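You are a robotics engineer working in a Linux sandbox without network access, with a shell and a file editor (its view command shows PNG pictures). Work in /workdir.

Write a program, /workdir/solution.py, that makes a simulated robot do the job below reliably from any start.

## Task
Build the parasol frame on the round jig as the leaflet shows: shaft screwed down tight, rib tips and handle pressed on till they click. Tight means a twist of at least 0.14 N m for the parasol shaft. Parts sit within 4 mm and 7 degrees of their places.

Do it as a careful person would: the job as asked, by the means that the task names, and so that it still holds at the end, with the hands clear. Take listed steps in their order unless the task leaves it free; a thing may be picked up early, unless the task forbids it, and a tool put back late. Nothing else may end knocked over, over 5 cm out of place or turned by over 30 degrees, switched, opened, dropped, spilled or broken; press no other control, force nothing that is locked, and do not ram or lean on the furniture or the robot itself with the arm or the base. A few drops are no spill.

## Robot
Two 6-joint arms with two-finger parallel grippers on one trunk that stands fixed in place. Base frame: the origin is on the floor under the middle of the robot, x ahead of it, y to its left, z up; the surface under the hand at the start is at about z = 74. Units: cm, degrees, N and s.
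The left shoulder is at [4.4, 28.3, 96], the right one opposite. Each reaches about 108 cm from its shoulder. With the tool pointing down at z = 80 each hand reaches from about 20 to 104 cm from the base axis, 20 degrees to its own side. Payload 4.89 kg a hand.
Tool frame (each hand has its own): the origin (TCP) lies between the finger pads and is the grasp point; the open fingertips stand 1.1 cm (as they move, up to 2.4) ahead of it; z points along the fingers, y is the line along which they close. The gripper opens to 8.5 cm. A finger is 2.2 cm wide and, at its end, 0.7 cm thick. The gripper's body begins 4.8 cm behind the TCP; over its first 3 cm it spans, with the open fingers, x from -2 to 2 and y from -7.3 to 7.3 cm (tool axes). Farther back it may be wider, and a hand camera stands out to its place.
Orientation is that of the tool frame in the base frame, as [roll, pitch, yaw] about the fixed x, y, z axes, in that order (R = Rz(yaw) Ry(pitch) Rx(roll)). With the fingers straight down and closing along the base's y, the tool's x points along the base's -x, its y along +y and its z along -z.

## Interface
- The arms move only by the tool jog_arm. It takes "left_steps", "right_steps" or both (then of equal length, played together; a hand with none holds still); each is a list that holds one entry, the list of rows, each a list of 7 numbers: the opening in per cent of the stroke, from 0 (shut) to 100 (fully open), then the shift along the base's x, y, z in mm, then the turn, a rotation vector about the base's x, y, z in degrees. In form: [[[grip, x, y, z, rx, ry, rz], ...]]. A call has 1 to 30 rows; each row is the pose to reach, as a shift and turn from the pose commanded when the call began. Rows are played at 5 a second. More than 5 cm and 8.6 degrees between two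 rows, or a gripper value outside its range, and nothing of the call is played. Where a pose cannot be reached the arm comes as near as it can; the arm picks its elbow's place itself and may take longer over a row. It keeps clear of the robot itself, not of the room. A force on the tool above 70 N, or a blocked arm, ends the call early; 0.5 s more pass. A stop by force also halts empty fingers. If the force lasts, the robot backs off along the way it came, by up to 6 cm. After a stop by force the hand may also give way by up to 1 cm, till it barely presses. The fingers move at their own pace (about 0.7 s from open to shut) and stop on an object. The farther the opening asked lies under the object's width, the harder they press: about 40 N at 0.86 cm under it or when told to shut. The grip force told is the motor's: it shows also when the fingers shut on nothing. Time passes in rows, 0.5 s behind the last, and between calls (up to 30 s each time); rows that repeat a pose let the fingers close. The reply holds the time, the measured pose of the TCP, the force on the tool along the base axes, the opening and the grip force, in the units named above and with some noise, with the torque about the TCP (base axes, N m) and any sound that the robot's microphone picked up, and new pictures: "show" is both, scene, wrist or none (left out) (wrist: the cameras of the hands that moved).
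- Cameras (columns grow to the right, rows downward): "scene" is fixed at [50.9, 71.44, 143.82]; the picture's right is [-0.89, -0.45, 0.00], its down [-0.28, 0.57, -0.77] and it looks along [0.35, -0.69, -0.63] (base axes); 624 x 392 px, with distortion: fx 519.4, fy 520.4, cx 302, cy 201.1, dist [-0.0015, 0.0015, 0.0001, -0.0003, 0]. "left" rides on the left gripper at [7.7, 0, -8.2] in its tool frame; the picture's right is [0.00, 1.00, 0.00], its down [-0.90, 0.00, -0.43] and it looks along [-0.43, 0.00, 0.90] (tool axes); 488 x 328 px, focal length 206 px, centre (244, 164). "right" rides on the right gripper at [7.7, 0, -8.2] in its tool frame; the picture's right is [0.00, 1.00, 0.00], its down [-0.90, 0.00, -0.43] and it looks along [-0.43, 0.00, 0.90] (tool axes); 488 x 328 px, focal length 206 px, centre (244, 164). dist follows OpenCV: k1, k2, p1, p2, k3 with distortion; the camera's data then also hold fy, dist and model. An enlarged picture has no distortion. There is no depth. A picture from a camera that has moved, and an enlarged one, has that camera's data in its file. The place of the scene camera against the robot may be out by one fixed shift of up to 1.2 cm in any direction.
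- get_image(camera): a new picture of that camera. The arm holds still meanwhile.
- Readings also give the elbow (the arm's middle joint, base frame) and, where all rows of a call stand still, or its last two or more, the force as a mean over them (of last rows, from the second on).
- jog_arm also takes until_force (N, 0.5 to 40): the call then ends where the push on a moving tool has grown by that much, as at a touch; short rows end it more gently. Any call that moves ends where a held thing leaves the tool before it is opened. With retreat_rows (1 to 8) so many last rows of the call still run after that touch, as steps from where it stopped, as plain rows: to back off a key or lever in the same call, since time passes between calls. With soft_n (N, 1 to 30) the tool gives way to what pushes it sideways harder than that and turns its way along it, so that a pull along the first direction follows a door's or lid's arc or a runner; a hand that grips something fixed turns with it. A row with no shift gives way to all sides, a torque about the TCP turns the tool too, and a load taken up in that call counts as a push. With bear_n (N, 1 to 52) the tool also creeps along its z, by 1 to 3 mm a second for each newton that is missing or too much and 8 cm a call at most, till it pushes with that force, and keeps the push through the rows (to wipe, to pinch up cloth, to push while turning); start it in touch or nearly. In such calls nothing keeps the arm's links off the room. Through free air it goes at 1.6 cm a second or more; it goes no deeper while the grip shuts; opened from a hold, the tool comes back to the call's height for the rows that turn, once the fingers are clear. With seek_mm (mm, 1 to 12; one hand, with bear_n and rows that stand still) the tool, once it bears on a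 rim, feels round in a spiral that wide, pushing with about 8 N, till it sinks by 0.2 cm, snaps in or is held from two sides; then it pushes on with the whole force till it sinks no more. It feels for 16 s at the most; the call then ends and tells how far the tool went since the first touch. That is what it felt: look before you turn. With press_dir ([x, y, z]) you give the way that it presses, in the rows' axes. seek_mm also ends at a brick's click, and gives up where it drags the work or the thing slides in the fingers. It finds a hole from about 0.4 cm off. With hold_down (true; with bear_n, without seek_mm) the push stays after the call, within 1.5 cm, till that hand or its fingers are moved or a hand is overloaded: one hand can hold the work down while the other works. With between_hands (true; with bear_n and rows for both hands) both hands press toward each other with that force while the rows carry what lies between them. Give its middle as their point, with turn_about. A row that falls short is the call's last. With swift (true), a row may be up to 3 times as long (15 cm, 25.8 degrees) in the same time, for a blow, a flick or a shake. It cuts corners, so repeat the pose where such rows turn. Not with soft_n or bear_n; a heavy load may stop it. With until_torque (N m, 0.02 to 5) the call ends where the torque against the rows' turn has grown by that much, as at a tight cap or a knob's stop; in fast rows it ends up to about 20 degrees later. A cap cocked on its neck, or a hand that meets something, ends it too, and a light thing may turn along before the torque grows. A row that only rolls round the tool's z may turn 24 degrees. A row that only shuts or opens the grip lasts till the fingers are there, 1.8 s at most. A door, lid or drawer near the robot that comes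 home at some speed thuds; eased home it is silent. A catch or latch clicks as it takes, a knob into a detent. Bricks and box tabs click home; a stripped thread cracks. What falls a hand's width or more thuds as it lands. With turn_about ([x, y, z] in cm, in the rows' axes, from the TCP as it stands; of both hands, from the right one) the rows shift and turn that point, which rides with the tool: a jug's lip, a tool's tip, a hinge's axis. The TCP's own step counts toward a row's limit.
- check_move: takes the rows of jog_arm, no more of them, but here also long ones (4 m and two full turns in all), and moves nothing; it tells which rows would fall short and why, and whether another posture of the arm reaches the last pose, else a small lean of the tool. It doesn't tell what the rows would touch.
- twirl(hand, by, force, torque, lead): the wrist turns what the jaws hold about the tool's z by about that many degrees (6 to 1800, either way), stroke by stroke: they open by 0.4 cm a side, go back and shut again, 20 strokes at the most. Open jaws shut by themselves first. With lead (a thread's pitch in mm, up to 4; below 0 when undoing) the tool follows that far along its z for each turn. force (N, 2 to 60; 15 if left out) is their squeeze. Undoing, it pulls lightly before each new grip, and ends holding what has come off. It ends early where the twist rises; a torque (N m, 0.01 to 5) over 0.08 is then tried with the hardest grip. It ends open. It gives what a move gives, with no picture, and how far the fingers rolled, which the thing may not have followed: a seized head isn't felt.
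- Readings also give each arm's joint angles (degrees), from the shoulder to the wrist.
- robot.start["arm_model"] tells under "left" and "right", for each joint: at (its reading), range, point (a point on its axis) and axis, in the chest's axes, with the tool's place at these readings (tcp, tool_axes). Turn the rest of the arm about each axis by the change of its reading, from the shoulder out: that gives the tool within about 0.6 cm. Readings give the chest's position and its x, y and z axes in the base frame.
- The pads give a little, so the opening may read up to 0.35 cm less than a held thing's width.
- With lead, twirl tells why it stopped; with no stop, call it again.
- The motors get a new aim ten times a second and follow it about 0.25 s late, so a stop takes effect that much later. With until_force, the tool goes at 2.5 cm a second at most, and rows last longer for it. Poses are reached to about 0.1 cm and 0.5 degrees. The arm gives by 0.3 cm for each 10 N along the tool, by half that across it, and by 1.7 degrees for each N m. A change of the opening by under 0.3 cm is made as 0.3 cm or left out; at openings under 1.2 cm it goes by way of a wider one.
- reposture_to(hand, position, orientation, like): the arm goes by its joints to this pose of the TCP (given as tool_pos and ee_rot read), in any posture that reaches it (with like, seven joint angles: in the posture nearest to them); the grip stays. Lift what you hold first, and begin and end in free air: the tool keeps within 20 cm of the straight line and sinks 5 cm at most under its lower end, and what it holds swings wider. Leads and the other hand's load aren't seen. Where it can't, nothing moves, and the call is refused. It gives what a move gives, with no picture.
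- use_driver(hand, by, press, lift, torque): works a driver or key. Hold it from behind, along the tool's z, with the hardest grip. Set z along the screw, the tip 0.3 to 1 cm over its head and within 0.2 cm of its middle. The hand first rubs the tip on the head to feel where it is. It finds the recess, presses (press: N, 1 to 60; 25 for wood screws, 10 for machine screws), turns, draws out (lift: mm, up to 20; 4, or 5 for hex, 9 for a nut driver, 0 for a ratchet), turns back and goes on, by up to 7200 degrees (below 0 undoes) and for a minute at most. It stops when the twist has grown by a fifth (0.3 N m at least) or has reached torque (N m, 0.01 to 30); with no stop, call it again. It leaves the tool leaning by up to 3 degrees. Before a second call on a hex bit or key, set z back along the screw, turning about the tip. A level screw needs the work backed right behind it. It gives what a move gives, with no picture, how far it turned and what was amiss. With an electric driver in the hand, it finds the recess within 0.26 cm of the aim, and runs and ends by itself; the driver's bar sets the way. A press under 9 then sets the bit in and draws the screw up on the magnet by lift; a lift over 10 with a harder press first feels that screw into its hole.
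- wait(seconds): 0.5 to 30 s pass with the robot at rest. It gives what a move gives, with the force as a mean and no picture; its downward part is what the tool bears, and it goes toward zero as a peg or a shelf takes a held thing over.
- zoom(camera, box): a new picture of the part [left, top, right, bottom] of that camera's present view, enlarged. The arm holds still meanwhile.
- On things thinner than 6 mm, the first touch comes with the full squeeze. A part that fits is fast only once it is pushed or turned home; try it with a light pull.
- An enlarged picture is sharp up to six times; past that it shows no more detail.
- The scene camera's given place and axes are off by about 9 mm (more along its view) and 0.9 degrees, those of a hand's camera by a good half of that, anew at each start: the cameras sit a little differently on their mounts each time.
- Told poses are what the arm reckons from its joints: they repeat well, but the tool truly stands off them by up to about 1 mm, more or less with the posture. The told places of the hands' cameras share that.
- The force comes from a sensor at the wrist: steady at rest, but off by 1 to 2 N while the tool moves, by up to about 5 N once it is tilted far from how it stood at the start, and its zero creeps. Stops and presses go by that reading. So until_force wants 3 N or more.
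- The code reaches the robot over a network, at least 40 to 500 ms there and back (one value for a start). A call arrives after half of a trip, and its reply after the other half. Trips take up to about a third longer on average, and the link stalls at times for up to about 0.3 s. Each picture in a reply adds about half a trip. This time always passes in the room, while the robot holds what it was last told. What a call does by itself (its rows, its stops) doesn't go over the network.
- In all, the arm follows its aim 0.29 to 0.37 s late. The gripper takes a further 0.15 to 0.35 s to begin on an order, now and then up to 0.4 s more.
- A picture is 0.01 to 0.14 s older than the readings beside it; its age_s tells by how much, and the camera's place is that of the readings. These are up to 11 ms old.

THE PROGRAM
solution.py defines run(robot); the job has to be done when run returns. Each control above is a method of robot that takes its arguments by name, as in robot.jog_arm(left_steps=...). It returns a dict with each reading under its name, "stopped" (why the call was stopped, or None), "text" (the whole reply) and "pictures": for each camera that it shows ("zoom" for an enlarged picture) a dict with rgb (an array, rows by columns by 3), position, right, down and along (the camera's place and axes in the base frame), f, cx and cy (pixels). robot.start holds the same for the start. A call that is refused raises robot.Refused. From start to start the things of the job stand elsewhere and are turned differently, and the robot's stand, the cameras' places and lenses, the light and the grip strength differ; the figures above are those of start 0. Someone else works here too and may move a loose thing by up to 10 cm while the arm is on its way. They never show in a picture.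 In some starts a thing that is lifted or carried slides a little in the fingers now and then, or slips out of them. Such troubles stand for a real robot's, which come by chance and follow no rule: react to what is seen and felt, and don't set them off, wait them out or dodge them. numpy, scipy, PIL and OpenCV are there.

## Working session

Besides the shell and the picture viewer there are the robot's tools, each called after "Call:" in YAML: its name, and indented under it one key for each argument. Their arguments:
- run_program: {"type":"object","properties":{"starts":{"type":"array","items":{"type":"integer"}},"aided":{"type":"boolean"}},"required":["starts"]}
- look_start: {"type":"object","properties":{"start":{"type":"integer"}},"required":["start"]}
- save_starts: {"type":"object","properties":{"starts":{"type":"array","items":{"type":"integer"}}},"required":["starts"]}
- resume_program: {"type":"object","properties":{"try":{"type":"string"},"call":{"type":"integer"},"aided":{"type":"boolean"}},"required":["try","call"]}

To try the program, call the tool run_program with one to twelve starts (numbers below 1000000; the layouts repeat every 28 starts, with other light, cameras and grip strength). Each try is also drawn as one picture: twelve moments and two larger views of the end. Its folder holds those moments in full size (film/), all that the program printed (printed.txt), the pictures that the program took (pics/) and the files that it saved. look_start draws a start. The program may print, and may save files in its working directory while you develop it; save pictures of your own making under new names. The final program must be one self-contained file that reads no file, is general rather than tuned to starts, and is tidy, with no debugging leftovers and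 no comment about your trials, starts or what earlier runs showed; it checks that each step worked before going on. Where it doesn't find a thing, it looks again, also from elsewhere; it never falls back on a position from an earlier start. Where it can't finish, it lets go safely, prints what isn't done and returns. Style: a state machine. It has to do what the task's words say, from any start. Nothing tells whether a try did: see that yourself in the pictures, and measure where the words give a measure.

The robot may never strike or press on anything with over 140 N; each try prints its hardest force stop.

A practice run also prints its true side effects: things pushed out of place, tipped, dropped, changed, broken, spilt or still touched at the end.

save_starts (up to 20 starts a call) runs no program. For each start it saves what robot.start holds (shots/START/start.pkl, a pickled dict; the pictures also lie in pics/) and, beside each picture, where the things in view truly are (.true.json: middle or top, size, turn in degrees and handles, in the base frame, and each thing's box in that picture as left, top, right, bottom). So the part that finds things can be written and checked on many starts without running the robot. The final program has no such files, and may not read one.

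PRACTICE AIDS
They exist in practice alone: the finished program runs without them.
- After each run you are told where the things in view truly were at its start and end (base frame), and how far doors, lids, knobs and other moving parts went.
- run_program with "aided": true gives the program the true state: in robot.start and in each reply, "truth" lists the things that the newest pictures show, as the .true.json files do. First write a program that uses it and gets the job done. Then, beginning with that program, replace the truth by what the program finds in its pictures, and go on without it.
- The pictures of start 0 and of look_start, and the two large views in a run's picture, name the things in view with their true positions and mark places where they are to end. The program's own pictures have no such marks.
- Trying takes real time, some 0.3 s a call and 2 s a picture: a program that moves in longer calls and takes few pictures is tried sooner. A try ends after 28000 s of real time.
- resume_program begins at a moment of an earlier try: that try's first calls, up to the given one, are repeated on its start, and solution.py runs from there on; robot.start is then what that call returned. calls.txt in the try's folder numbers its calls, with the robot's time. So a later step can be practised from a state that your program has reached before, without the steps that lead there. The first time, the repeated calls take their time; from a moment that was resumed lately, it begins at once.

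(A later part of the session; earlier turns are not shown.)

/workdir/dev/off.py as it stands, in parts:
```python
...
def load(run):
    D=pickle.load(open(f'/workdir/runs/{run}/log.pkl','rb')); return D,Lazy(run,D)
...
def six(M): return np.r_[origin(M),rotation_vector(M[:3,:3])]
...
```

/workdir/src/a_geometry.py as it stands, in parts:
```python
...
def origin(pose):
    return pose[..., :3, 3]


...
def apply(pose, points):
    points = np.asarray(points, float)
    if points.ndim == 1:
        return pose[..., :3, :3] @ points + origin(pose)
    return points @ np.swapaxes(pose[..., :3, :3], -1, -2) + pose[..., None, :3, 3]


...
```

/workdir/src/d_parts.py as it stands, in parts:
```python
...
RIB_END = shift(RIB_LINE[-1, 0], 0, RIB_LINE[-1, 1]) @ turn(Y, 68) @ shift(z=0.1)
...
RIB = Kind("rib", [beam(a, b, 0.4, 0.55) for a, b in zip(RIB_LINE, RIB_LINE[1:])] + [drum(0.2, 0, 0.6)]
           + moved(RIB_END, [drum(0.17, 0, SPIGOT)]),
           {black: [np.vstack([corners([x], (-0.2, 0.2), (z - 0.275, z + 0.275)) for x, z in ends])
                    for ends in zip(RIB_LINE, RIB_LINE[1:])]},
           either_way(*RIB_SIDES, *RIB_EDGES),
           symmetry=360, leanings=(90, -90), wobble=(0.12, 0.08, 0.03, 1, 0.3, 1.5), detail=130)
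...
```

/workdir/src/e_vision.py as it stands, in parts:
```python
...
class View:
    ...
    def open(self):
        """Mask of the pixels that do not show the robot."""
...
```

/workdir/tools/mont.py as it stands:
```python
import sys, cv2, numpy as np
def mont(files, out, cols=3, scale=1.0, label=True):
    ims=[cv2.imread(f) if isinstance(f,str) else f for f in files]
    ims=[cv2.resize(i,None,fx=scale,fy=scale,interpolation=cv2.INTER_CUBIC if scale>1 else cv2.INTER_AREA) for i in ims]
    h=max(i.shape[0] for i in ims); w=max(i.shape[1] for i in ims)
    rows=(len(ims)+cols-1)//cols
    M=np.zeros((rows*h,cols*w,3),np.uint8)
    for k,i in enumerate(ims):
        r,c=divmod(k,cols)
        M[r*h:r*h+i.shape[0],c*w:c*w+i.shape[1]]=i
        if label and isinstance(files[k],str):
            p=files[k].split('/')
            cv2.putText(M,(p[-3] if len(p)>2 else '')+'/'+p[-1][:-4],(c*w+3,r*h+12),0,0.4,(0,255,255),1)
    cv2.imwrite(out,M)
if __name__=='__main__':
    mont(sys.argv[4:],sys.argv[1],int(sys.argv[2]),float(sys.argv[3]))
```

View /workdir/tmp/m.png

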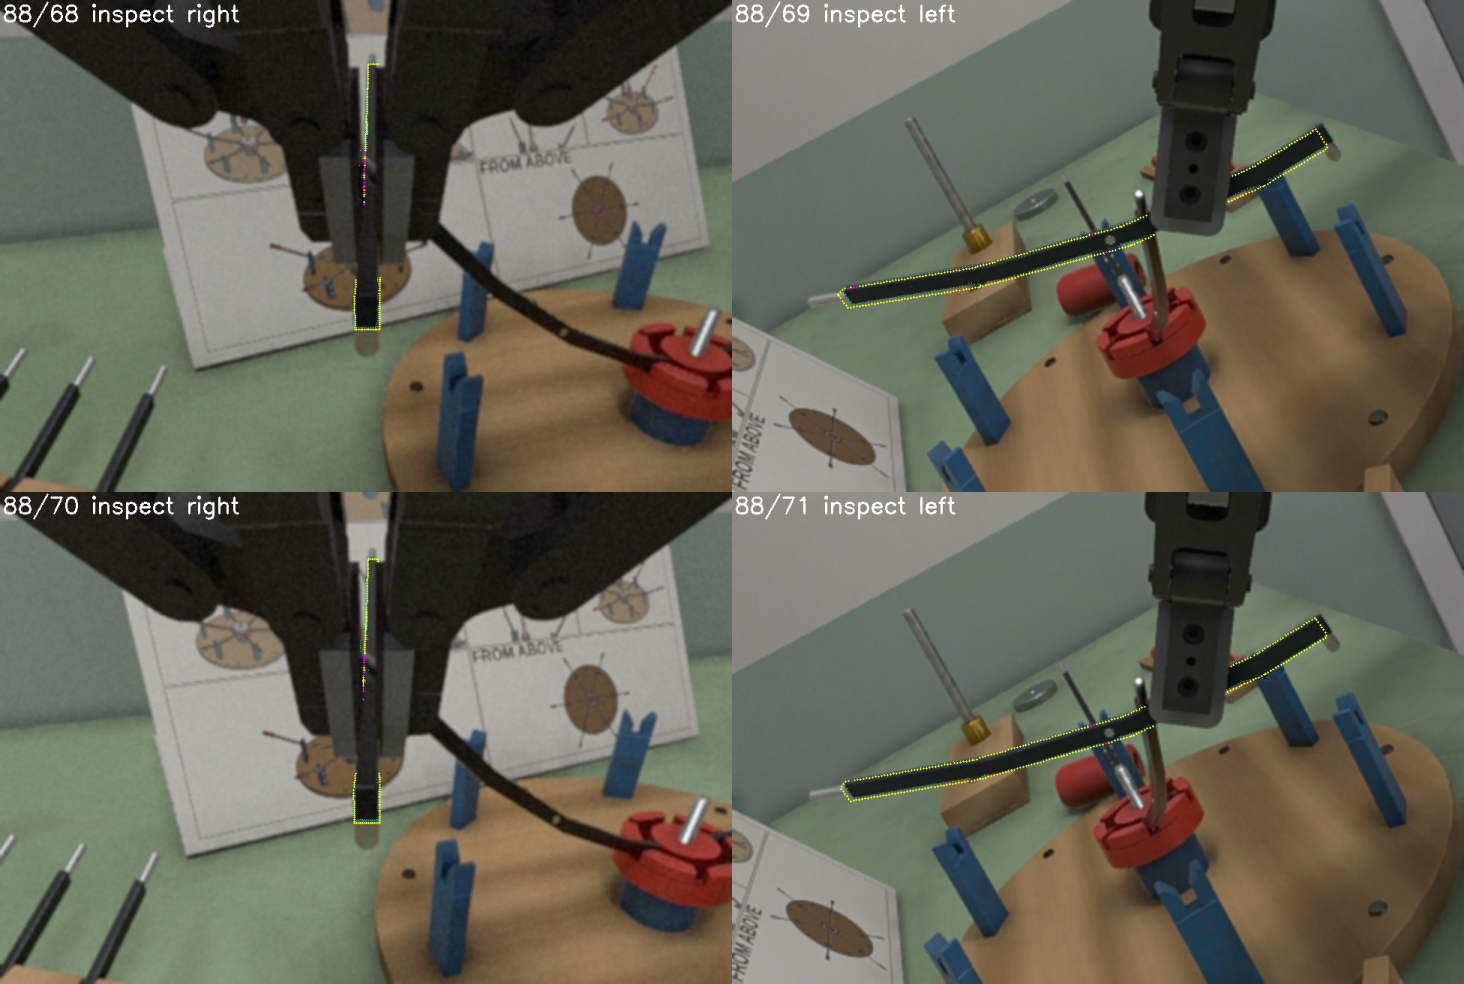

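```bash
cd /workdir && cat dev/log.py | head -90; cat src/a_geometry.py | sed -n 100,212p
```

```text
import pickle,time,traceback
np.set_printoptions(precision=2,suppress=True,linewidth=200)
LOG=[]; TAG=['']; TRUTH={}; EXTRA={}
def six(M): return np.r_[origin(M),rotation_vector(M[:3,:3])]
_call=Cell.call
def call(self,control,**a):
    r=_call(self,control,**a)
    if r.get('pictures') and control in('zoom','get_image'):
        p=list(r['pictures'].values())[0]; arm=getattr(self,a['camera'])
        LOG.append(dict({k:v for k,v in p.items() if k!='rgb'},call=NCALL[0],tag=TAG[0],side=a['camera'],read={k:v for k,v in self.readings.items() if k not in('pictures','text','arm_model')},
                        lens=(arm.lens.mount,arm.lens.scale,arm.lens.gain),things=[(t.kind.name,t.pose.copy()) for t in self.things]))
        with open(f'img{(len(LOG)-1)//150}.bin','ab') as f:
            b=cv2.imencode('.jpg',p['rgb'],[cv2.IMWRITE_JPEG_QUALITY,98,cv2.IMWRITE_JPEG_SAMPLING_FACTOR,cv2.IMWRITE_JPEG_SAMPLING_FACTOR_444])[1].tobytes()
            LOG[-1]['img']=(f.name,f.tell(),len(b)); f.write(b)
    return r
Cell.call=call
def dump(robot):
    pickle.dump(dict(log=LOG,start=robot.start,**EXTRA),open('log.pkl','wb'))
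    @property
    def extent(self):
        return self.half + [self.radius, self.radius, 0]


def block(xs, ys, zs):
    bounds = np.array([xs, ys, zs], float)
    return Solid(frame(bounds.mean(1)), np.ptp(bounds, axis=1) / 2, 0.0)


def drum(radius, bottom, top):
    return Solid(shift(z=(bottom + top) / 2), np.array([0, 0, (top - bottom) / 2]), radius)


def capsule(a, b, radius):
    """A cylinder that holds all points within `radius` of the line from a to b."""
    axes = Rotation.align_vectors(b - a, Z)[0].as_matrix()
    return Solid(frame((a + b) / 2, axes), np.array([0, 0, norm(b - a) / 2 + radius]), radius)


def beam(a, b, width, height):
    """A bar between two points of the x-z plane."""
    a, b = np.array([a[0], 0, a[1]]), np.array([b[0], 0, b[1]])
    pose = frame((a + b) / 2) @ turn(Y, -heading((b - a)[[0, 2]]))
    return Solid(pose, np.array([norm(b - a), width, height]) / 2, 0.0)


def moved(pose, solids):
    return [solid._replace(pose=pose @ solid.pose) for solid in solids]


def grown(solids, margin):
    return [Solid(solid.pose, solid.half + margin * Z, solid.radius + margin) for solid in solids]


def corners(xs, ys, zs):
    return np.array(list(itertools.product(xs, ys, zs)), float)


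def ring(radius, height, count=48):
    angles = np.arange(count) * 2 * np.pi / count
    return np.stack([radius * np.cos(angles), radius * np.sin(angles), np.full(count, float(height))], 1)


def lathe(*profile, count=48):
    """Convex slices of a turned body, from (radius, height) pairs."""
    return [np.vstack([ring(*a, count), ring(*b, count)]) for a, b in zip(profile, profile[1:])]


def vertices(solid):
    if solid.radius:
        rim = lathe((solid.radius, -solid.half[2]), (solid.radius, solid.half[2]), count=16)[0]
        return apply(solid.pose, rim + np.sign(rim) * solid.half * [1, 1, 0])
    return apply(solid.pose, corners(*zip(-solid.half, solid.half)))


def balls(solids):
    """Rows of (x, y, z, radius) that fill the solids."""
    rows = []
    for solid in solids:
        radius = solid.extent.min()
        spans = solid.extent - radius
        centres = corners(*(np.linspace(-s, s, int(np.ceil(1.2 * s / radius)) + 1) for s in spans))
        if solid.radius > radius:
            centres = ring(spans[0], 0, int(np.ceil(4 * spans[0] / radius)) + 3)
        rows += [(*centre, radius) for centre in apply(solid.pose, centres)]
        if not solid.radius:
            rows += [(*corner, 0.0) for corner in vertices(solid)]
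    return np.array(rows)


def gaps(solids, centres, radii, cap=3.0):
    """Distance from each ball to the nearest solid, `cap` at the most."""
    points = centres.reshape(-1, 3).astype(np.float32)
    radii = np.broadcast_to(radii, centres.shape[:-1]).ravel().astype(np.float32)
    order = np.argsort(points[:, 2] - radii)
    points, radii = points[order], radii[order]
    bottoms = points[:, 2] - radii - cap
    low = np.minimum.accumulate(points - radii[:, None]) - cap
    high = np.maximum.accumulate(points + radii[:, None]) + cap
    nearest = np.full(len(points), cap, np.float32)
    for solid in solids:
        axes, middle = solid.pose[:3, :3].astype(np.float32), origin(solid.pose).astype(np.float32)
        size = np.abs(axes) @ solid.extent
        n = np.searchsorted(bottoms, np.float32(middle[2] + size[2]))
        if n == 0 or (middle + size < low[n - 1]).any() or (middle - size > high[n - 1]).any():
            continue
        x, y, z = np.abs(axes.T @ (points[:n] - middle).T) - solid.half[:, None].astype(np.float32)
        flat = np.hypot(np.maximum(x, 0), np.maximum(y, 0)) + np.minimum(np.maximum(x, y), 0) - solid.radius
        full = np.hypot(np.maximum(flat, 0), np.maximum(z, 0)) + np.minimum(np.maximum(flat, z), 0)
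        nearest[:n] = np.minimum(nearest[:n], full - radii[:n])
    result = np.empty_like(nearest)
    result[order] = nearest
    return result.reshape(centres.shape[:-1])


def hidden(solids, eyes, points, margin=0.0):
    """Whether a solid, grown by `margin`, lies on the line from each eye to its point."""
    eyes, points = np.broadcast_arrays(eyes, points)
    result = np.zeros(points.shape[:-1], bool)
    for solid in solids:
        start = (eyes - origin(solid.pose)) @ solid.pose[:3, :3]
        way = (points - eyes) @ solid.pose[:3, :3] + 1e-9
        middle, spread = -start / way, (solid.extent + margin) / np.abs(way)
        enter, leave = np.maximum((middle - spread).max(-1), 0), np.minimum((middle + spread).min(-1), 1)
        if solid.radius:
            speed = (way[..., :2] ** 2).sum(-1)
            closest = -(start[..., :2] * way[..., :2]).sum(-1) / speed
            room = closest ** 2 - ((start[..., :2] ** 2).sum(-1) - (solid.radius + margin) ** 2) / speed
            chord = np.sqrt(np.maximum(room, 0))
            enter, leave = np.maximum(enter, closest - chord), np.minimum(leave, closest + chord)
        result |= enter < leave
    return result
```

```bash
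cd /workdir && cat src/d_parts.py src/i_planning.py
```

```text
# ---------------------------------------------------------------- models of the things

ROUND = 15
PAD_MIDDLE = ((0, 1.1, 0), (0, 0.7, 0.3), (0, 0.33, 0.8))
PAD_SIDES = tuple((side * aside, depth, cost) for side in (-1, 1)
                  for aside, depth, cost in ((0.55, 0.5, 1.2), (0.35, 0.24, 1.5), (0.6, 0.16, 2.0), (0.85, 0.22, 3.0)))
PAD_EDGE = ((0, 0.16, 2.0), (-0.98, 0.11, 3.0), (0.98, 0.11, 3.0))


class Station(NamedTuple):
    """A place to grip: the pads close along its y, and the untilted tool points along its -z.

    `pad_points` tell where it may lie on the pads, as (aside from their middle line, behind their ends, cost).
    """
    pose: np.ndarray
    width: float
    cost: float = 0.0
    squeeze: float = 1.0
    tilts: range = range(-180, 180, 10)
    pad_points: tuple = PAD_MIDDLE + PAD_SIDES


@dataclass(eq=False)
class Kind:
    """Solids for keeping clear, and convex pieces by material for seeing.

    A part's origin lies at the end that goes in first, and it is fitted along its -z. It looks the same after a turn
    of `symmetry` about z, and much the same after any of the `lookalikes`. On a flat top it can rest with any of the
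    `leanings` about x. Once fitted, it may still shift along and turn about its axes by `wobble`.
    A holder's first solid is its flat top, and its `berths` are the poses of the parts that it is made to hold.
    """
    name: str
    solids: list
    shapes: dict
    stations: list = field(default_factory=list)
    berths: dict = field(default_factory=dict)
    symmetry: int = ROUND
    lookalikes: tuple = ()
    leanings: tuple = (0,)
    wobble: tuple = (0.02, 0.02, 0.02, 0, 0, 0)
    detail: int = 90

    @cached_property
    def balls(self):
        return balls(self.solids)

    @cached_property
    def points(self):
        return np.vstack([piece for pieces in self.shapes.values() for piece in pieces])

    @cached_property
    def middle(self):
        return (self.points.min(0) + self.points.max(0)) / 2

    @cached_property
    def radius(self):
        return norm(self.points - self.middle, axis=1).max()

    @cached_property
    def spins(self):
        return turn(Z, np.arange(0, 360, self.symmetry))

    def spun_like(self, pose, other):
        """Of the poses that are the same for this kind, the one nearest to another."""
        poses = pose @ self.spins
        return poses[norm(difference(poses, other)[1], axis=1).argmin()]

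    def rests(self, leaning, step):
        """Poses in which it rests with its middle over the origin, turned in steps about the vertical."""
        pose = turn(X, leaning)
        x, y, _ = apply(pose, self.middle)
        pose = shift(-x, -y, -apply(pose, self.points)[:, 2].min() if leaning else 0) @ pose
        return turn(Z, np.arange(0, 360 if leaning % 180 else self.symmetry, step)) @ pose


def either_way(*stations):
    return [station._replace(pose=station.pose @ turn(Z, angle)) for station in stations for angle in (0, 180)]


def wooden(name, solids, **more):
    return Kind(name, solids, {wood: [vertices(solid) for solid in solids]}, **more)


CROWN_RIM = np.array([(r * np.cos(a), r * np.sin(a), z) for r in (2.0, 2.6) for z in (2.8, 3.37)
                      for a in np.linspace(0.28 / r, np.pi / 3 - 0.28 / r, 7)])
CROWN = Kind("crown", [drum(0.8, 0, 1.8), drum(2.6, 1.8, 3.4), drum(0.3, 3.4, 5.6)],
             {red: lathe((2.6, 1.82), (2.6, 2.8)) + list(apply(turn(Z, 60 * np.arange(6)), CROWN_RIM))
              + [apply(turn(Z, 30), lathe((0.8, 0.03), (0.8, 1.9), count=6)[0])]},
             [Station(shift(z=2.6) @ turn(Z, angle), 5.2) for angle in (10, 30, 50)],
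             symmetry=60, lookalikes=tuple(turn(Z, np.arange(6, 60, 6))), leanings=(0, 43, 136),
             wobble=(0.05, 0.05, 0.03, 0.4, 0.4, 2), detail=160)

RIB_PIN = np.array([1.68, 3.85])
RIB_LINE = np.array([(1.42, 4.675), (3.6, 4.675), (8.1, 5.2), (13.0, 6.57), (17.15, 8.25)]) - RIB_PIN
RIB_END = shift(RIB_LINE[-1, 0], 0, RIB_LINE[-1, 1]) @ turn(Y, 68) @ shift(z=0.1)
RIB_CHORD = beam(RIB_LINE[0], RIB_LINE[-1], 0, 0).pose
SPIGOT = 1.33


def rib_point(radius):
    return shift(radius - RIB_PIN[0], 0, np.interp(radius - RIB_PIN[0], *RIB_LINE.T))


RIB_SIDES = [Station(rib_point(radius), 0.4, cost) for radius, cost in ((4.6, 0.3), (6.5, 0), (9, 0.4), (14, 3))]
RIB_EDGES = [Station(rib_point(radius) @ turn(Y, -slope) @ turn(X, 90), 0.52, cost, pad_points=PAD_MIDDLE + PAD_EDGE)
             for radius, slope, cost in ((15, 22, 4), (12, 16, 5), (9.5, 16, 6), (6.5, 7, 7), (4.2, 7, 7))]
RIB = Kind("rib", [beam(a, b, 0.4, 0.55) for a, b in zip(RIB_LINE, RIB_LINE[1:])] + [drum(0.2, 0, 0.6)]
           + moved(RIB_END, [drum(0.17, 0, SPIGOT)]),
           {black: [np.vstack([corners([x], (-0.2, 0.2), (z - 0.275, z + 0.275)) for x, z in ends])
                    for ends in zip(RIB_LINE, RIB_LINE[1:])]},
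           either_way(*RIB_SIDES, *RIB_EDGES),
           symmetry=360, leanings=(90, -90), wobble=(0.12, 0.08, 0.03, 1, 0.3, 1.5), detail=130)
KEEPER = Kind("keeper disc", [drum(2.4, 0, 0.9)], {steel: lathe((2.38, 0.84), (2.38, 0.9))}, [Station(shift(z=0.55), 4.8)])
SHAFT = Kind("shaft", [drum(1.0, 0, 4), drum(0.5, 4, 15)],
             {brass: lathe((1.0, 0), (1.0, 4)), mirror: lathe((0.5, 4), (0.5, 15))},
             [Station(shift(z=height), 1.0, cost) for height, cost in ((6, 0), (9.5, 0.2), (13.5, 0.5))],
             leanings=(0, 91), wobble=(0.08, 0.08, 0.05, 0.8, 0.8, 0))
RUNNER = Kind("runner", [drum(0.85, 0, 2.2), drum(1.2, 2.2, 3.2)],
              {red: lathe((0.85, 0), (0.83, 2.1), (1.16, 2.4), (1.16, 3.2))}, [Station(shift(z=2.8), 2.35)],
              leanings=(0, 82.6, 180))
HANDLE = Kind("handle", [drum(1.35, 0, 2.7), drum(1.5, 2.7, 5.5)],
              {red: [np.vstack(lathe((1.2, 0), (1.28, 0.15), (1.47, 3.6), (1.47, 4.9), (1.2, 5.5)))]},
              [Station(shift(z=4.2), 2.95)], leanings=(0, 86.8, 180))
TIP = Kind("rib tip", [drum(0.5, 0, 2.55)],
           {red: [np.vstack(lathe((0.43, 0), (0.48, 0.08), (0.45, 1.3), (0.4, 1.68))),
                  np.vstack(lathe((0.4, 1.68), (0.5, 2.0), (0.49, 2.2), (0.41, 2.4), (0.2, 2.55)))]},
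           [Station(shift(z=1.45), 1.0)] + either_way(Station(shift(z=1.275) @ turn(X, 90), 2.55, 0.5, 0.28, range(1))),
           lookalikes=(shift(z=2.55) @ turn(Y, 180),), leanings=(89.4,))

FORKS = turn(Z, 30 + 60 * np.arange(6))
FORK_SPAN = (10.78, 11.52)
FORK_PIECES = [corners(FORK_SPAN, (-0.88, 0.88), (1.2, 5.6))] + [
    np.vstack([corners(FORK_SPAN, (0.25 * s, 0.88 * s), (5.6, 6.25)), corners(FORK_SPAN, (0.62 * s, 0.88 * s), [6.9])])
    for s in (-1, 1)]
JIG = Kind("jig", [drum(13.5, 0, 1.2), drum(1.7, 1.2, 3.4)]
           + [solid for fork in FORKS for solid in moved(fork, [block(FORK_SPAN, (-0.88, 0.88), (1.2, 6.9))])],
           {blue: lathe((1.7, 1.2), (1.7, 3.4)) + [apply(fork, piece) for fork in FORKS for piece in FORK_PIECES],
            wood: lathe((13.5, 0), (13.5, 1.2), count=120)}, symmetry=60, detail=200)
RACK = wooden("rack", [block((-7.66, 4.69), (-9.2, 9.2), (0, 0.6)), block((-6.92, -6.1), (-9.15, 9.15), (0, 2.8)),
                       block((3.1, 3.9), (-9.15, 9.15), (0, 4.7))],
              berths={RIB: [shift(-8.19, 3.1 * (k - 2.5), 1.37) for k in range(6)]}, symmetry=360)
STAND = wooden("stand", [block((-7.96, 7.96), (-3, 3), (0, 2.66))],
               berths={SHAFT: [shift(x, 0, 0.4) for x in (-4.9, 4.9)]}, symmetry=180)
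TRAY = wooden("tray", [block((-2.15, 2.15), (-9.96, 9.96), (0, 0.8)), block((-0.83, 0.83), (-9.5, 9.5), (0.8, 1.2))],
              symmetry=180)
SHEET = shift(z=0.57) @ turn(Y, 30)
LEAFLET = Kind("leaflet", [block((-0.3, 17), (-21, 21), (0, 0.6))] + moved(SHEET, [block((-0.1, 6), (-21.2, 21.2), (0, 30))]),
               {paper: [apply(SHEET, corners((0, 0.2), (-21, 21), (0, 29.7))), corners((0, 15), (-21, 21), (0, 0.4))]},
               symmetry=360, detail=160)


def carried(kind, pose):
    """The balls that fill a thing in a pose."""
    return np.column_stack([apply(pose, kind.balls[:, :3]), kind.balls[:, 3]])


@dataclass(eq=False)
class Thing:
    """A `stray` thing does not rest on a flat top or in a holder, but lies on or against others."""
    kind: Kind
    pose: np.ndarray
    stray: bool = False

    @property
    def solids(self):
        return moved(self.pose, self.kind.solids)

    @property
    def middle(self):
        return apply(self.pose, self.kind.middle)
# ---------------------------------------------------------------- choosing grips and stopovers

PLAY = 0.9
LIFT = 3.5
APPROACH = 4.2
HANDLING_COST = 2.5
PASSING_WAY = 0.3 * Z


class Grasp(NamedTuple):
    """The tool's pose in the part's frame."""
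    pose: np.ndarray
    station: Station
    cost: float


class Place(NamedTuple):
    """Where a part can stay and the way it leaves from there; `owner` is the part that lies there, or the seat."""
    pose: np.ndarray
    way_out: np.ndarray = LIFT * Z
    owner: object = None
    cost: float = 0.0


class Leg(NamedTuple):
    """One arm takes a part from `start` to `end`, the places' poses being spun to suit the grasp."""
    arm: Arm
    grasp: Grasp
    start: Place
    end: Place


def grasp_pose(station, tilt, aside=0.0, depth=1.2):
    """The station lies `aside` from the pads' middle line and `depth` behind their ends."""
    return station.pose @ turn(Y, tilt) @ DOWN @ shift(-aside, 0, depth - fingertip(station.width))


@lru_cache(maxsize=None)
def grasps(kind):
    """All grasps in which only the pads touch the part."""
    found = []
    for station in kind.stations:
        hand = balls(hand_solids(station.width)[4:])
        for tilt, (aside, depth, cost) in itertools.product(station.tilts, station.pad_points):
            pose = grasp_pose(station, tilt, aside, depth)
            if gaps(kind.solids, apply(pose, hand[:, :3]), hand[:, 3]).min() > 0.4:
                found.append(Grasp(pose, station, station.cost + cost))
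    return found


def stopovers(cell, part, count=10):
    """Places on the bare table, well apart, where a part can be set down and taken anew."""
    kind, (near, far) = part.kind, cell.table
    spots = lattice(near + [6, 14, 0], far - [22, 14, 0], near[2], 2.0).reshape(-1, 3)
    loads = [arm.load for arm in cell.arms]
    room = gaps([solid for thing in cell.things if thing not in loads for solid in thing.solids], spots + 0.5 * Z, 0, cap=15)
    costs = np.where(room > kind.radius + 2.5, np.maximum(8 - room, 0) / 5 + ramp(spots[:, 0] - near[0], 14, 4), np.inf)
    places = []
    while count and np.isfinite(costs.min()):
        best, count = np.argmin(costs + norm(spots - (near + far) / 2, axis=1) / 40), count - 1
        spot, cost = spots[best], costs[best] + norm(spots[best] - part.middle) / 25
        places += [Place(frame(spot) @ rest, cost=cost) for rest in kind.rests(kind.leanings[0], ROUND)]
        places += [Place(frame(spot) @ rest, cost=cost + 0.5) for leaning in kind.leanings[1:]
                   for rest in kind.rests(leaning, 2 * ROUND)]
        costs[norm(spots - spot, axis=1) < 9] = np.inf
    return places


class Planner:
    """Finds the cheapest chain of grasps and places that brings a part to a goal.

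    Each way for an arm to hold the part at a place links that place with that arm's grasp. The links that matter
    are checked for clearance till the cheapest chain has none left unchecked.
    """

    def __init__(self, cell, kind, starts, between, goals):
        self.cell, self.places, self.holder = cell, starts + between + goals, cell.holder
        self.grasps = list(grasps(kind))
        self.part = starts[0].owner if len(starts) == 1 else None
        if self.holder:
            self.part = self.holder.load
            self.grasps.append(Grasp(inv(self.holder.hold), self.holder.station, 0.0))
        index = np.arange(len(self.places))
        self.at_start, self.at_goal = (np.where(mask, 0, np.inf) for mask in (index < len(starts), index >= len(index) - len(goals)))
        self.in_hand = np.full(2 * len(self.grasps), np.inf)
        if self.holder:
            self.in_hand[cell.arms.index(self.holder) - 2] = 0
        self.poses = np.reshape([place.pose for place in self.places], (-1, 1, 4, 4)) @ kind.spins
        self.grips, self.widths, self.fees = map(np.array, zip(*((g.pose, g.station.width, g.cost) for g in self.grasps)))
        links = [self.links(place, side) for place in index for side, arm in enumerate(cell.arms) if arm.offer is None]
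        self.hand, self.place, self.spin, self.costs = map(np.concatenate, zip(*links, np.zeros((4, 0), int)))
        self.cost, self.first_leg = self.solve()

    def links(self, place, side):
        """The links of one place and one arm whose hand is above the table and within reach."""
        x, y, z, height = (self.poses[place, :, 2] @ self.grips).transpose(2, 0, 1)
        widths = self.widths[:, None]
        lowest = height + np.minimum(z * fingertip(widths) - 1.1 * np.abs(x) - (widths / 2 + 1) * np.abs(y), -9 * z - 4)
        grasp, spin = np.nonzero((lowest > self.cell.table[0][2] - 0.05) & (z < 0.4))
        tools = self.poses[place, spin] @ self.grips[grasp]
        costs = strain(inverse(self.cell.arms[side].sign, tools)) + (lean(tools) / 50) ** 2 + 2 * np.abs(tools[:, 2, 1])
        costs += HANDLING_COST + (self.fees[grasp] + self.places[place].cost) / 2
        for mishap in self.cell.mishaps:
            costs += 3 * (np.abs(tools - mishap)[:, :3] < [0.2, 0.2, 0.2, APPROACH + 1]).all((1, 2))
        keep = np.isfinite(costs)
        return 2 * grasp[keep] + side, np.full(keep.sum(), place), spin[keep], costs[keep]

    def spread(self, at_place, in_hand):
        """Cheapest costs from those given to every place and every arm's grasp."""
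        at_place, in_hand = at_place.copy(), in_hand.copy()
        for _ in range(4):
            np.minimum.at(in_hand, self.hand, at_place[self.place] + self.costs)
            np.minimum.at(at_place, self.place, in_hand[self.hand] + self.costs)
        return at_place, in_hand

    def check(self, links):
        """Adds the cost of coming and going to links; infinite where there is no room for it."""
        groups = {}
        for link in links:
            owner = self.places[self.place[link]].owner
            key = self.hand[link] % 2, self.widths[self.hand[link] // 2], owner if isinstance(owner, Thing) else None
            groups.setdefault(key, []).append(link)
        for (side, width, part), group in groups.items():
            arm = self.cell.arms[side]
            tools = self.poses[self.place[group], self.spin[group]] @ self.grips[self.hand[group] // 2]
            ways = np.array([self.places[place].way_out for place in self.place[group]])
            joints = inverse(arm.sign, np.stack([tools, tools @ shift(z=-APPROACH / 3), tools @ shift(z=-APPROACH),
                                                 frame(ways / 2) @ tools, frame(ways) @ tools]))
            room = np.where(np.ptp(joints, axis=0).max(1) < 50, 1.0, 0.0)
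            solids = self.cell.scenery(part, self.part) + arm.other.parked
            for postures in joints:
                if (free := room > 0).any():
                    room[free] = np.minimum(room[free], arm.clearance(postures[free], solids, width + PLAY))
            extra = np.maximum(1.2 - 2 * room, 0) + np.nan_to_num(strain(joints).max(0)) - strain(joints[0])
            self.costs[group] += np.where(room > 0, extra, np.inf)

    def solve(self):
        """The cost of the cheapest chain and its first leg."""
        checked, batch = np.zeros(len(self.costs), bool), 60
        while True:
            to_place, to_hand = self.spread(self.at_start, self.in_hand)
            from_place, from_hand = self.spread(self.at_goal, np.full(len(self.in_hand), np.inf))
            through = self.costs + np.minimum(to_place[self.place] + from_hand[self.hand], to_hand[self.hand] + from_place[self.place])
            if not np.isfinite(through).any():
                return np.inf, None
            unchecked = np.flatnonzero(~checked & np.isfinite(through))
            if not (through[unchecked] < through.min() + 1e-6).any():
                break
            unchecked = unchecked[np.argsort(through[unchecked])]
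            at_ends = np.isfinite(np.minimum(self.at_start, self.at_goal))[self.place[unchecked]]
            links = np.union1d(unchecked[:batch], unchecked[at_ends][:batch])
            self.check(links)
            checked[links], batch = True, min(batch * 3 // 2, 1000)
        take = None if self.holder else np.argmin(self.at_start[self.place] + self.costs + from_hand[self.hand])
        hand = self.in_hand.argmin() if self.holder else self.hand[take]
        give = np.argmin(np.where(self.hand == hand, self.costs + from_place[self.place], np.inf))
        start = None if self.holder else self.spun(take)
        return through.min(), Leg(self.cell.arms[hand % 2], self.grasps[hand // 2], start, self.spun(give))

    def spun(self, link):
        return self.places[self.place[link]]._replace(pose=self.poses[self.place[link], self.spin[link]])


def hardest_pair(cell, kind, starts, goals):
    """Shares out like parts among their seats, and tells the start and the goal that are the hardest to join."""
    costs = np.array([[min(Planner(cell, kind, [start], [], [goal]).cost, 50) for goal in goals] for start in starts])
    row, column = max(zip(*linear_sum_assignment(costs)), key=lambda pair: costs[pair])
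    return starts[row], goals[column]


def plan_offer(arm, centre, goals):
    """Sets where an arm holds out its rib near a centre, so that the other arm can take it, and on to a goal if possible."""
    tools = frame(centre) @ ATTITUDES @ frame(-apply(arm.hold, RIB.middle))
    joints = inverse(arm.sign, tools)
    costs = (strain(joints) + angle_between(tools[:, :3, 2], arm.sign * Y - 1.5 * Z) / 20
             + angle_between((tools @ arm.hold)[:, :3, 2], arm.sign * Y + 1.5 * Z) / 20)
    order = np.argsort(costs + arm.cell.random.random(len(costs)))[:min(np.isfinite(costs).sum(), 80)]
    best = np.inf, None
    for i in order[arm.room(joints[order], arm.cell.scenery(arm.load) + arm.other.parked) > TRAVEL_MARGIN][:25]:
        arm.offer = tools[i]
        start = Place(tools[i] @ arm.hold, PASSING_WAY, arm.load)
        planner = Planner(arm.cell, RIB, [start], [], goals + [start._replace(cost=40)])
        if planner.cost + costs[i] / 2 < best[0]:
            best = planner.cost + costs[i] / 2, tools[i]
    arm.offer = best[1]
    if arm.offer is None:
        raise Trouble("the rib cannot be passed to the other hand")
```

```bash
cd /workdir && sed -n 200,208p runs/022_start88/calls.txt | cut -c1-900; cat dev/j1.py; cat > tmp/a1.py <<'E'
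exec(open('/workdir/dev/off.py').read())
D,V=load('022_start88')
for i in (66,67,68):
    v=V[i]; print(i,v.call,v.tag)
    for t in v.things:
        if t.kind is RIB: print('  ',six(t.pose), apply(t.pose,origin(RIB_END)))
    print(v.read['right_tool_pos'],v.read['right_ee_rot'],v.read['right_joint angles'])
E
python3 tmp/a1.py
```

```text
200 532.8 s zoom
201 536.0 s jog_arm
202 537.9 s jog_arm
203 540.5 s jog_arm
204 546.9 s jog_arm
205 548.6 s jog_arm
206 550.3 s jog_arm
207 550.5 s zoom
208 554.7 s jog_arm
import base64,zlib
NCALL=[0]; SNAPS={}; TRACE=[]
def note(*a):
    TRACE.append(' '.join(str(x) for x in a))
_call2=Cell.call
def call2(self,control,**a):
    NCALL[0]+=1
    r=_call2(self,control,**a)
    if control=='jog_arm':
        s='left' if 'left_steps' in a else 'right'
        note('    ',NCALL[0],s[0],len(a[s+'_steps'][0]),'uf' if 'until_force' in a else '',r[s+'_tool_pos'],'F',r[s+'_wrist_force'],'M',r[s+'_moment'],'w',r[s+'_gripper_width'],r[s+'_grip_force'],r.get('heard') or '',(r['stopped'] or '')[:70])
    elif LOG:
        LOG[-1]['truth']=r.get('truth'); note('    ',NCALL[0],control,a.get('camera'),'pic',len(LOG)-1)
    return r
Cell.call=call2
_refine=refine
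def refine(guesses,views,*a,**k):
    before=[g.pose for g in guesses]; _refine(guesses,views,*a,**k)
    if TAG[0] not in('orient','survey'):
        for g,b in zip(guesses,before): note('  fit',g.kind.name,'sup %.2f seen %.2f'%(g.support,g.seen),'d',six(inv(b)@g.pose))
        if LOG: LOG[-1].setdefault('fits',[]).append([(g.kind.name,g.pose) for g in guesses])
def snap(job):
    c=job.cell; seats=[job.jig]+[s for st in job.steps for s in st]
    return dict(things=[(t.kind.name,t.pose.tolist()) for t in c.things],seats=[c.things.index(s.part) if s.part in c.things else None for s in seats],tight=job.tight,
        table=np.array(c.table).tolist(),lens=[(a.lens.mount.tolist(),float(a.lens.scale),a.lens.gain.tolist(),a.opening,a.camera.tolist(),float(a.first_view.told_focal)) for a in c.arms])
def restore(robot,S):
    global table_corners
    robot.start['pictures']={s:robot.get_image(camera=s)['pictures'][s] for s in('left','right')}; NCALL[0]+=2
    job=Job(robot); c=job.cell; K={k.name:k for k in(JIG,*INVENTORY)}
    c.things=[Thing(K[n],np.array(p)) for n,p in S['things']]; job.tight=S['tight']
    for s,i in zip([job.jig]+[s for st in job.steps for s in st],S['seats']): s.part=None if i is None else c.things[i]
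    for a,l in zip(c.arms,S['lens']): a.lens.mount,a.lens.scale,a.lens.gain,a.opening=np.array(l[0]),l[1],np.array(l[2]),l[3]
    tc=table_corners; table_corners=lambda v,l:tuple(np.array(S['table'])); furnish(c,None,S['table'][0][2]); table_corners=tc
    job.orient=lambda:State.PLAN; job.roomy=True
    return job
def wrap(name):
    f=getattr(Job,name)
    def g(self):
        TAG[0]=name
        if name=='plan' and not any(a.load for a in self.cell.arms): SNAPS[NCALL[0]]=snap(self)
        note(name.upper(),'call',NCALL[0],'t',self.cell.readings['t'])
        if name in('survey','plan'): EXTRA['snaps']=SNAPS; dump(self.cell.robot); open('trace.txt','w').write('\n'.join(TRACE))
        try: r=f(self)
        except Exception as e: note('  !!',e); raise
        if name in("plan","offer") and r in(State.PICK,State.INSERT,State.SET_DOWN):
            arm,gr,st,en=self.leg; note('  leg',arm.side,(st.owner if st else self.part).kind.name,'w',gr.station.width,'c',gr.cost,'lean',st and lean(st.pose@gr.pose).round(),lean(en.pose@gr.pose).round(),st and origin(st.pose),origin(en.pose))
        return r
    setattr(Job,name,g)
for s in State: wrap(s.name.lower())
RESUME=None
def run(robot):
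    try:
        if RESUME: NCALL[0]=RESUME[0]
        job=restore(robot,RESUME[1]) if RESUME else Job(robot)
        job.run(); print('t',job.cell.readings['t'],'calls',NCALL[0],'cpu',round(time.process_time()),'MB',__import__('resource').getrusage(0).ru_maxrss//1000)
    except Exception: print(traceback.format_exc()[-900:])
    finally:
        EXTRA['snaps']=SNAPS; dump(robot); open('trace.txt','w').write('\n'.join(TRACE))
_find=Search.find
def find(self,kind,seats=(),spot=None):
    t=_find(self,kind,seats,spot)
    if t is None or (spot is not None and not any(norm(origin(h.pose@b)-origin(t.pose))<1 for h in self.things for b in h.kind.berths.get(kind,[]))): note('  found',kind.name,t and (t.middle,'stray' if t.stray else 'flat',angle_between(t.pose[:3,2],Z).round()))
    return t
Search.find=find
_mh=measure_hold
def measure_hold(arm,views,*a,**k):
    b=arm.load.pose; n=len(TRACE)
    try: _mh(arm,views,*a,**k)
    finally:
        own=[x for x in TRACE[n:] if x.startswith('  fit '+arm.load.kind.name+' sup')]; rest=TRACE[n+1:TRACE.index(own[1],n+1)]; TRACE[n:]=[own[0]]+rest+[own[1],own[-1]]
    note('  hold d',six(inv(b)@arm.load.pose)); LOG[-1]['fits']=LOG[-1]['fits'][:2]+[[(arm.load.kind.name,arm.load.pose)]+[(m.kind.name,m.pose) for m in (a[0] if a else [])]]
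66 196 check
   [ 92.26  -5.89  77.83   0.05  -0.01 -90.12] [ 92.22 -21.46  82.26]
   [ 78.66  20.18  75.36   0.    -0.01 -28.69] [92.31 12.71 79.8 ]
   [ 84.63  31.07  75.37  -0.03   0.04 -28.73] [98.28 23.59 79.8 ]
   [ 83.14  28.36  75.36   0.03  -0.03 -28.74] [96.79 20.87 79.8 ]
   [92.33 -2.35 77.92 -0.51  0.11 90.18] [92.26 13.24 82.25]
   [ 81.65  25.67  75.37   0.18   0.02 -28.8 ] [95.28 18.16 79.79]
[73.74, 0.06, 88.59] [121.9, 54.4, 122.8] [28.5, 55.2, 0.0, 93.9, 219.8, 111.4, 38.6]
67 200 pick
   [ 92.26  -5.89  77.83   0.05  -0.01 -90.12] [ 92.22 -21.46  82.26]
   [ 78.66  20.18  75.36   0.    -0.01 -28.69] [92.31 12.71 79.8 ]
   [ 84.63  31.07  75.37  -0.03   0.04 -28.73] [98.28 23.59 79.8 ]
   [ 83.14  28.36  75.36   0.03  -0.03 -28.74] [96.79 20.87 79.8 ]
   [92.26 -2.33 77.83 -0.01 -0.05 90.37] [92.16 13.23 82.27]
   [ 81.65  25.67  75.37   0.18   0.02 -28.8 ] [95.28 18.16 79.79]
[79.1, 20.0, 81.2] [-179.8, 39.9, 151.3] [41.0, 81.8, 0.0, 15.6, 113.3, 127.1, 64.5]
68 207 inspect
   [ 92.26  -5.89  77.83   0.05  -0.01 -90.12] [ 92.22 -21.46  82.26]
   [ 85.17  12.77  87.39   1.15   6.9  -17.52] [100.41   7.94  89.91]
   [ 84.63  31.07  75.37  -0.03   0.04 -28.73] [98.28 23.59 79.8 ]
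   [ 83.14  28.36  75.36   0.03  -0.03 -28.74] [96.79 20.87 79.8 ]
   [92.26 -2.33 77.83 -0.01 -0.05 90.37] [92.16 13.23 82.27]
   [ 81.65  25.67  75.37   0.18   0.02 -28.8 ] [95.28 18.16 79.79]
[88.44, 11.73, 89.55] [179.9, 32.9, 162.4] [31.0, 75.9, 0.0, 14.6, 113.8, 113.9, 43.6]
```

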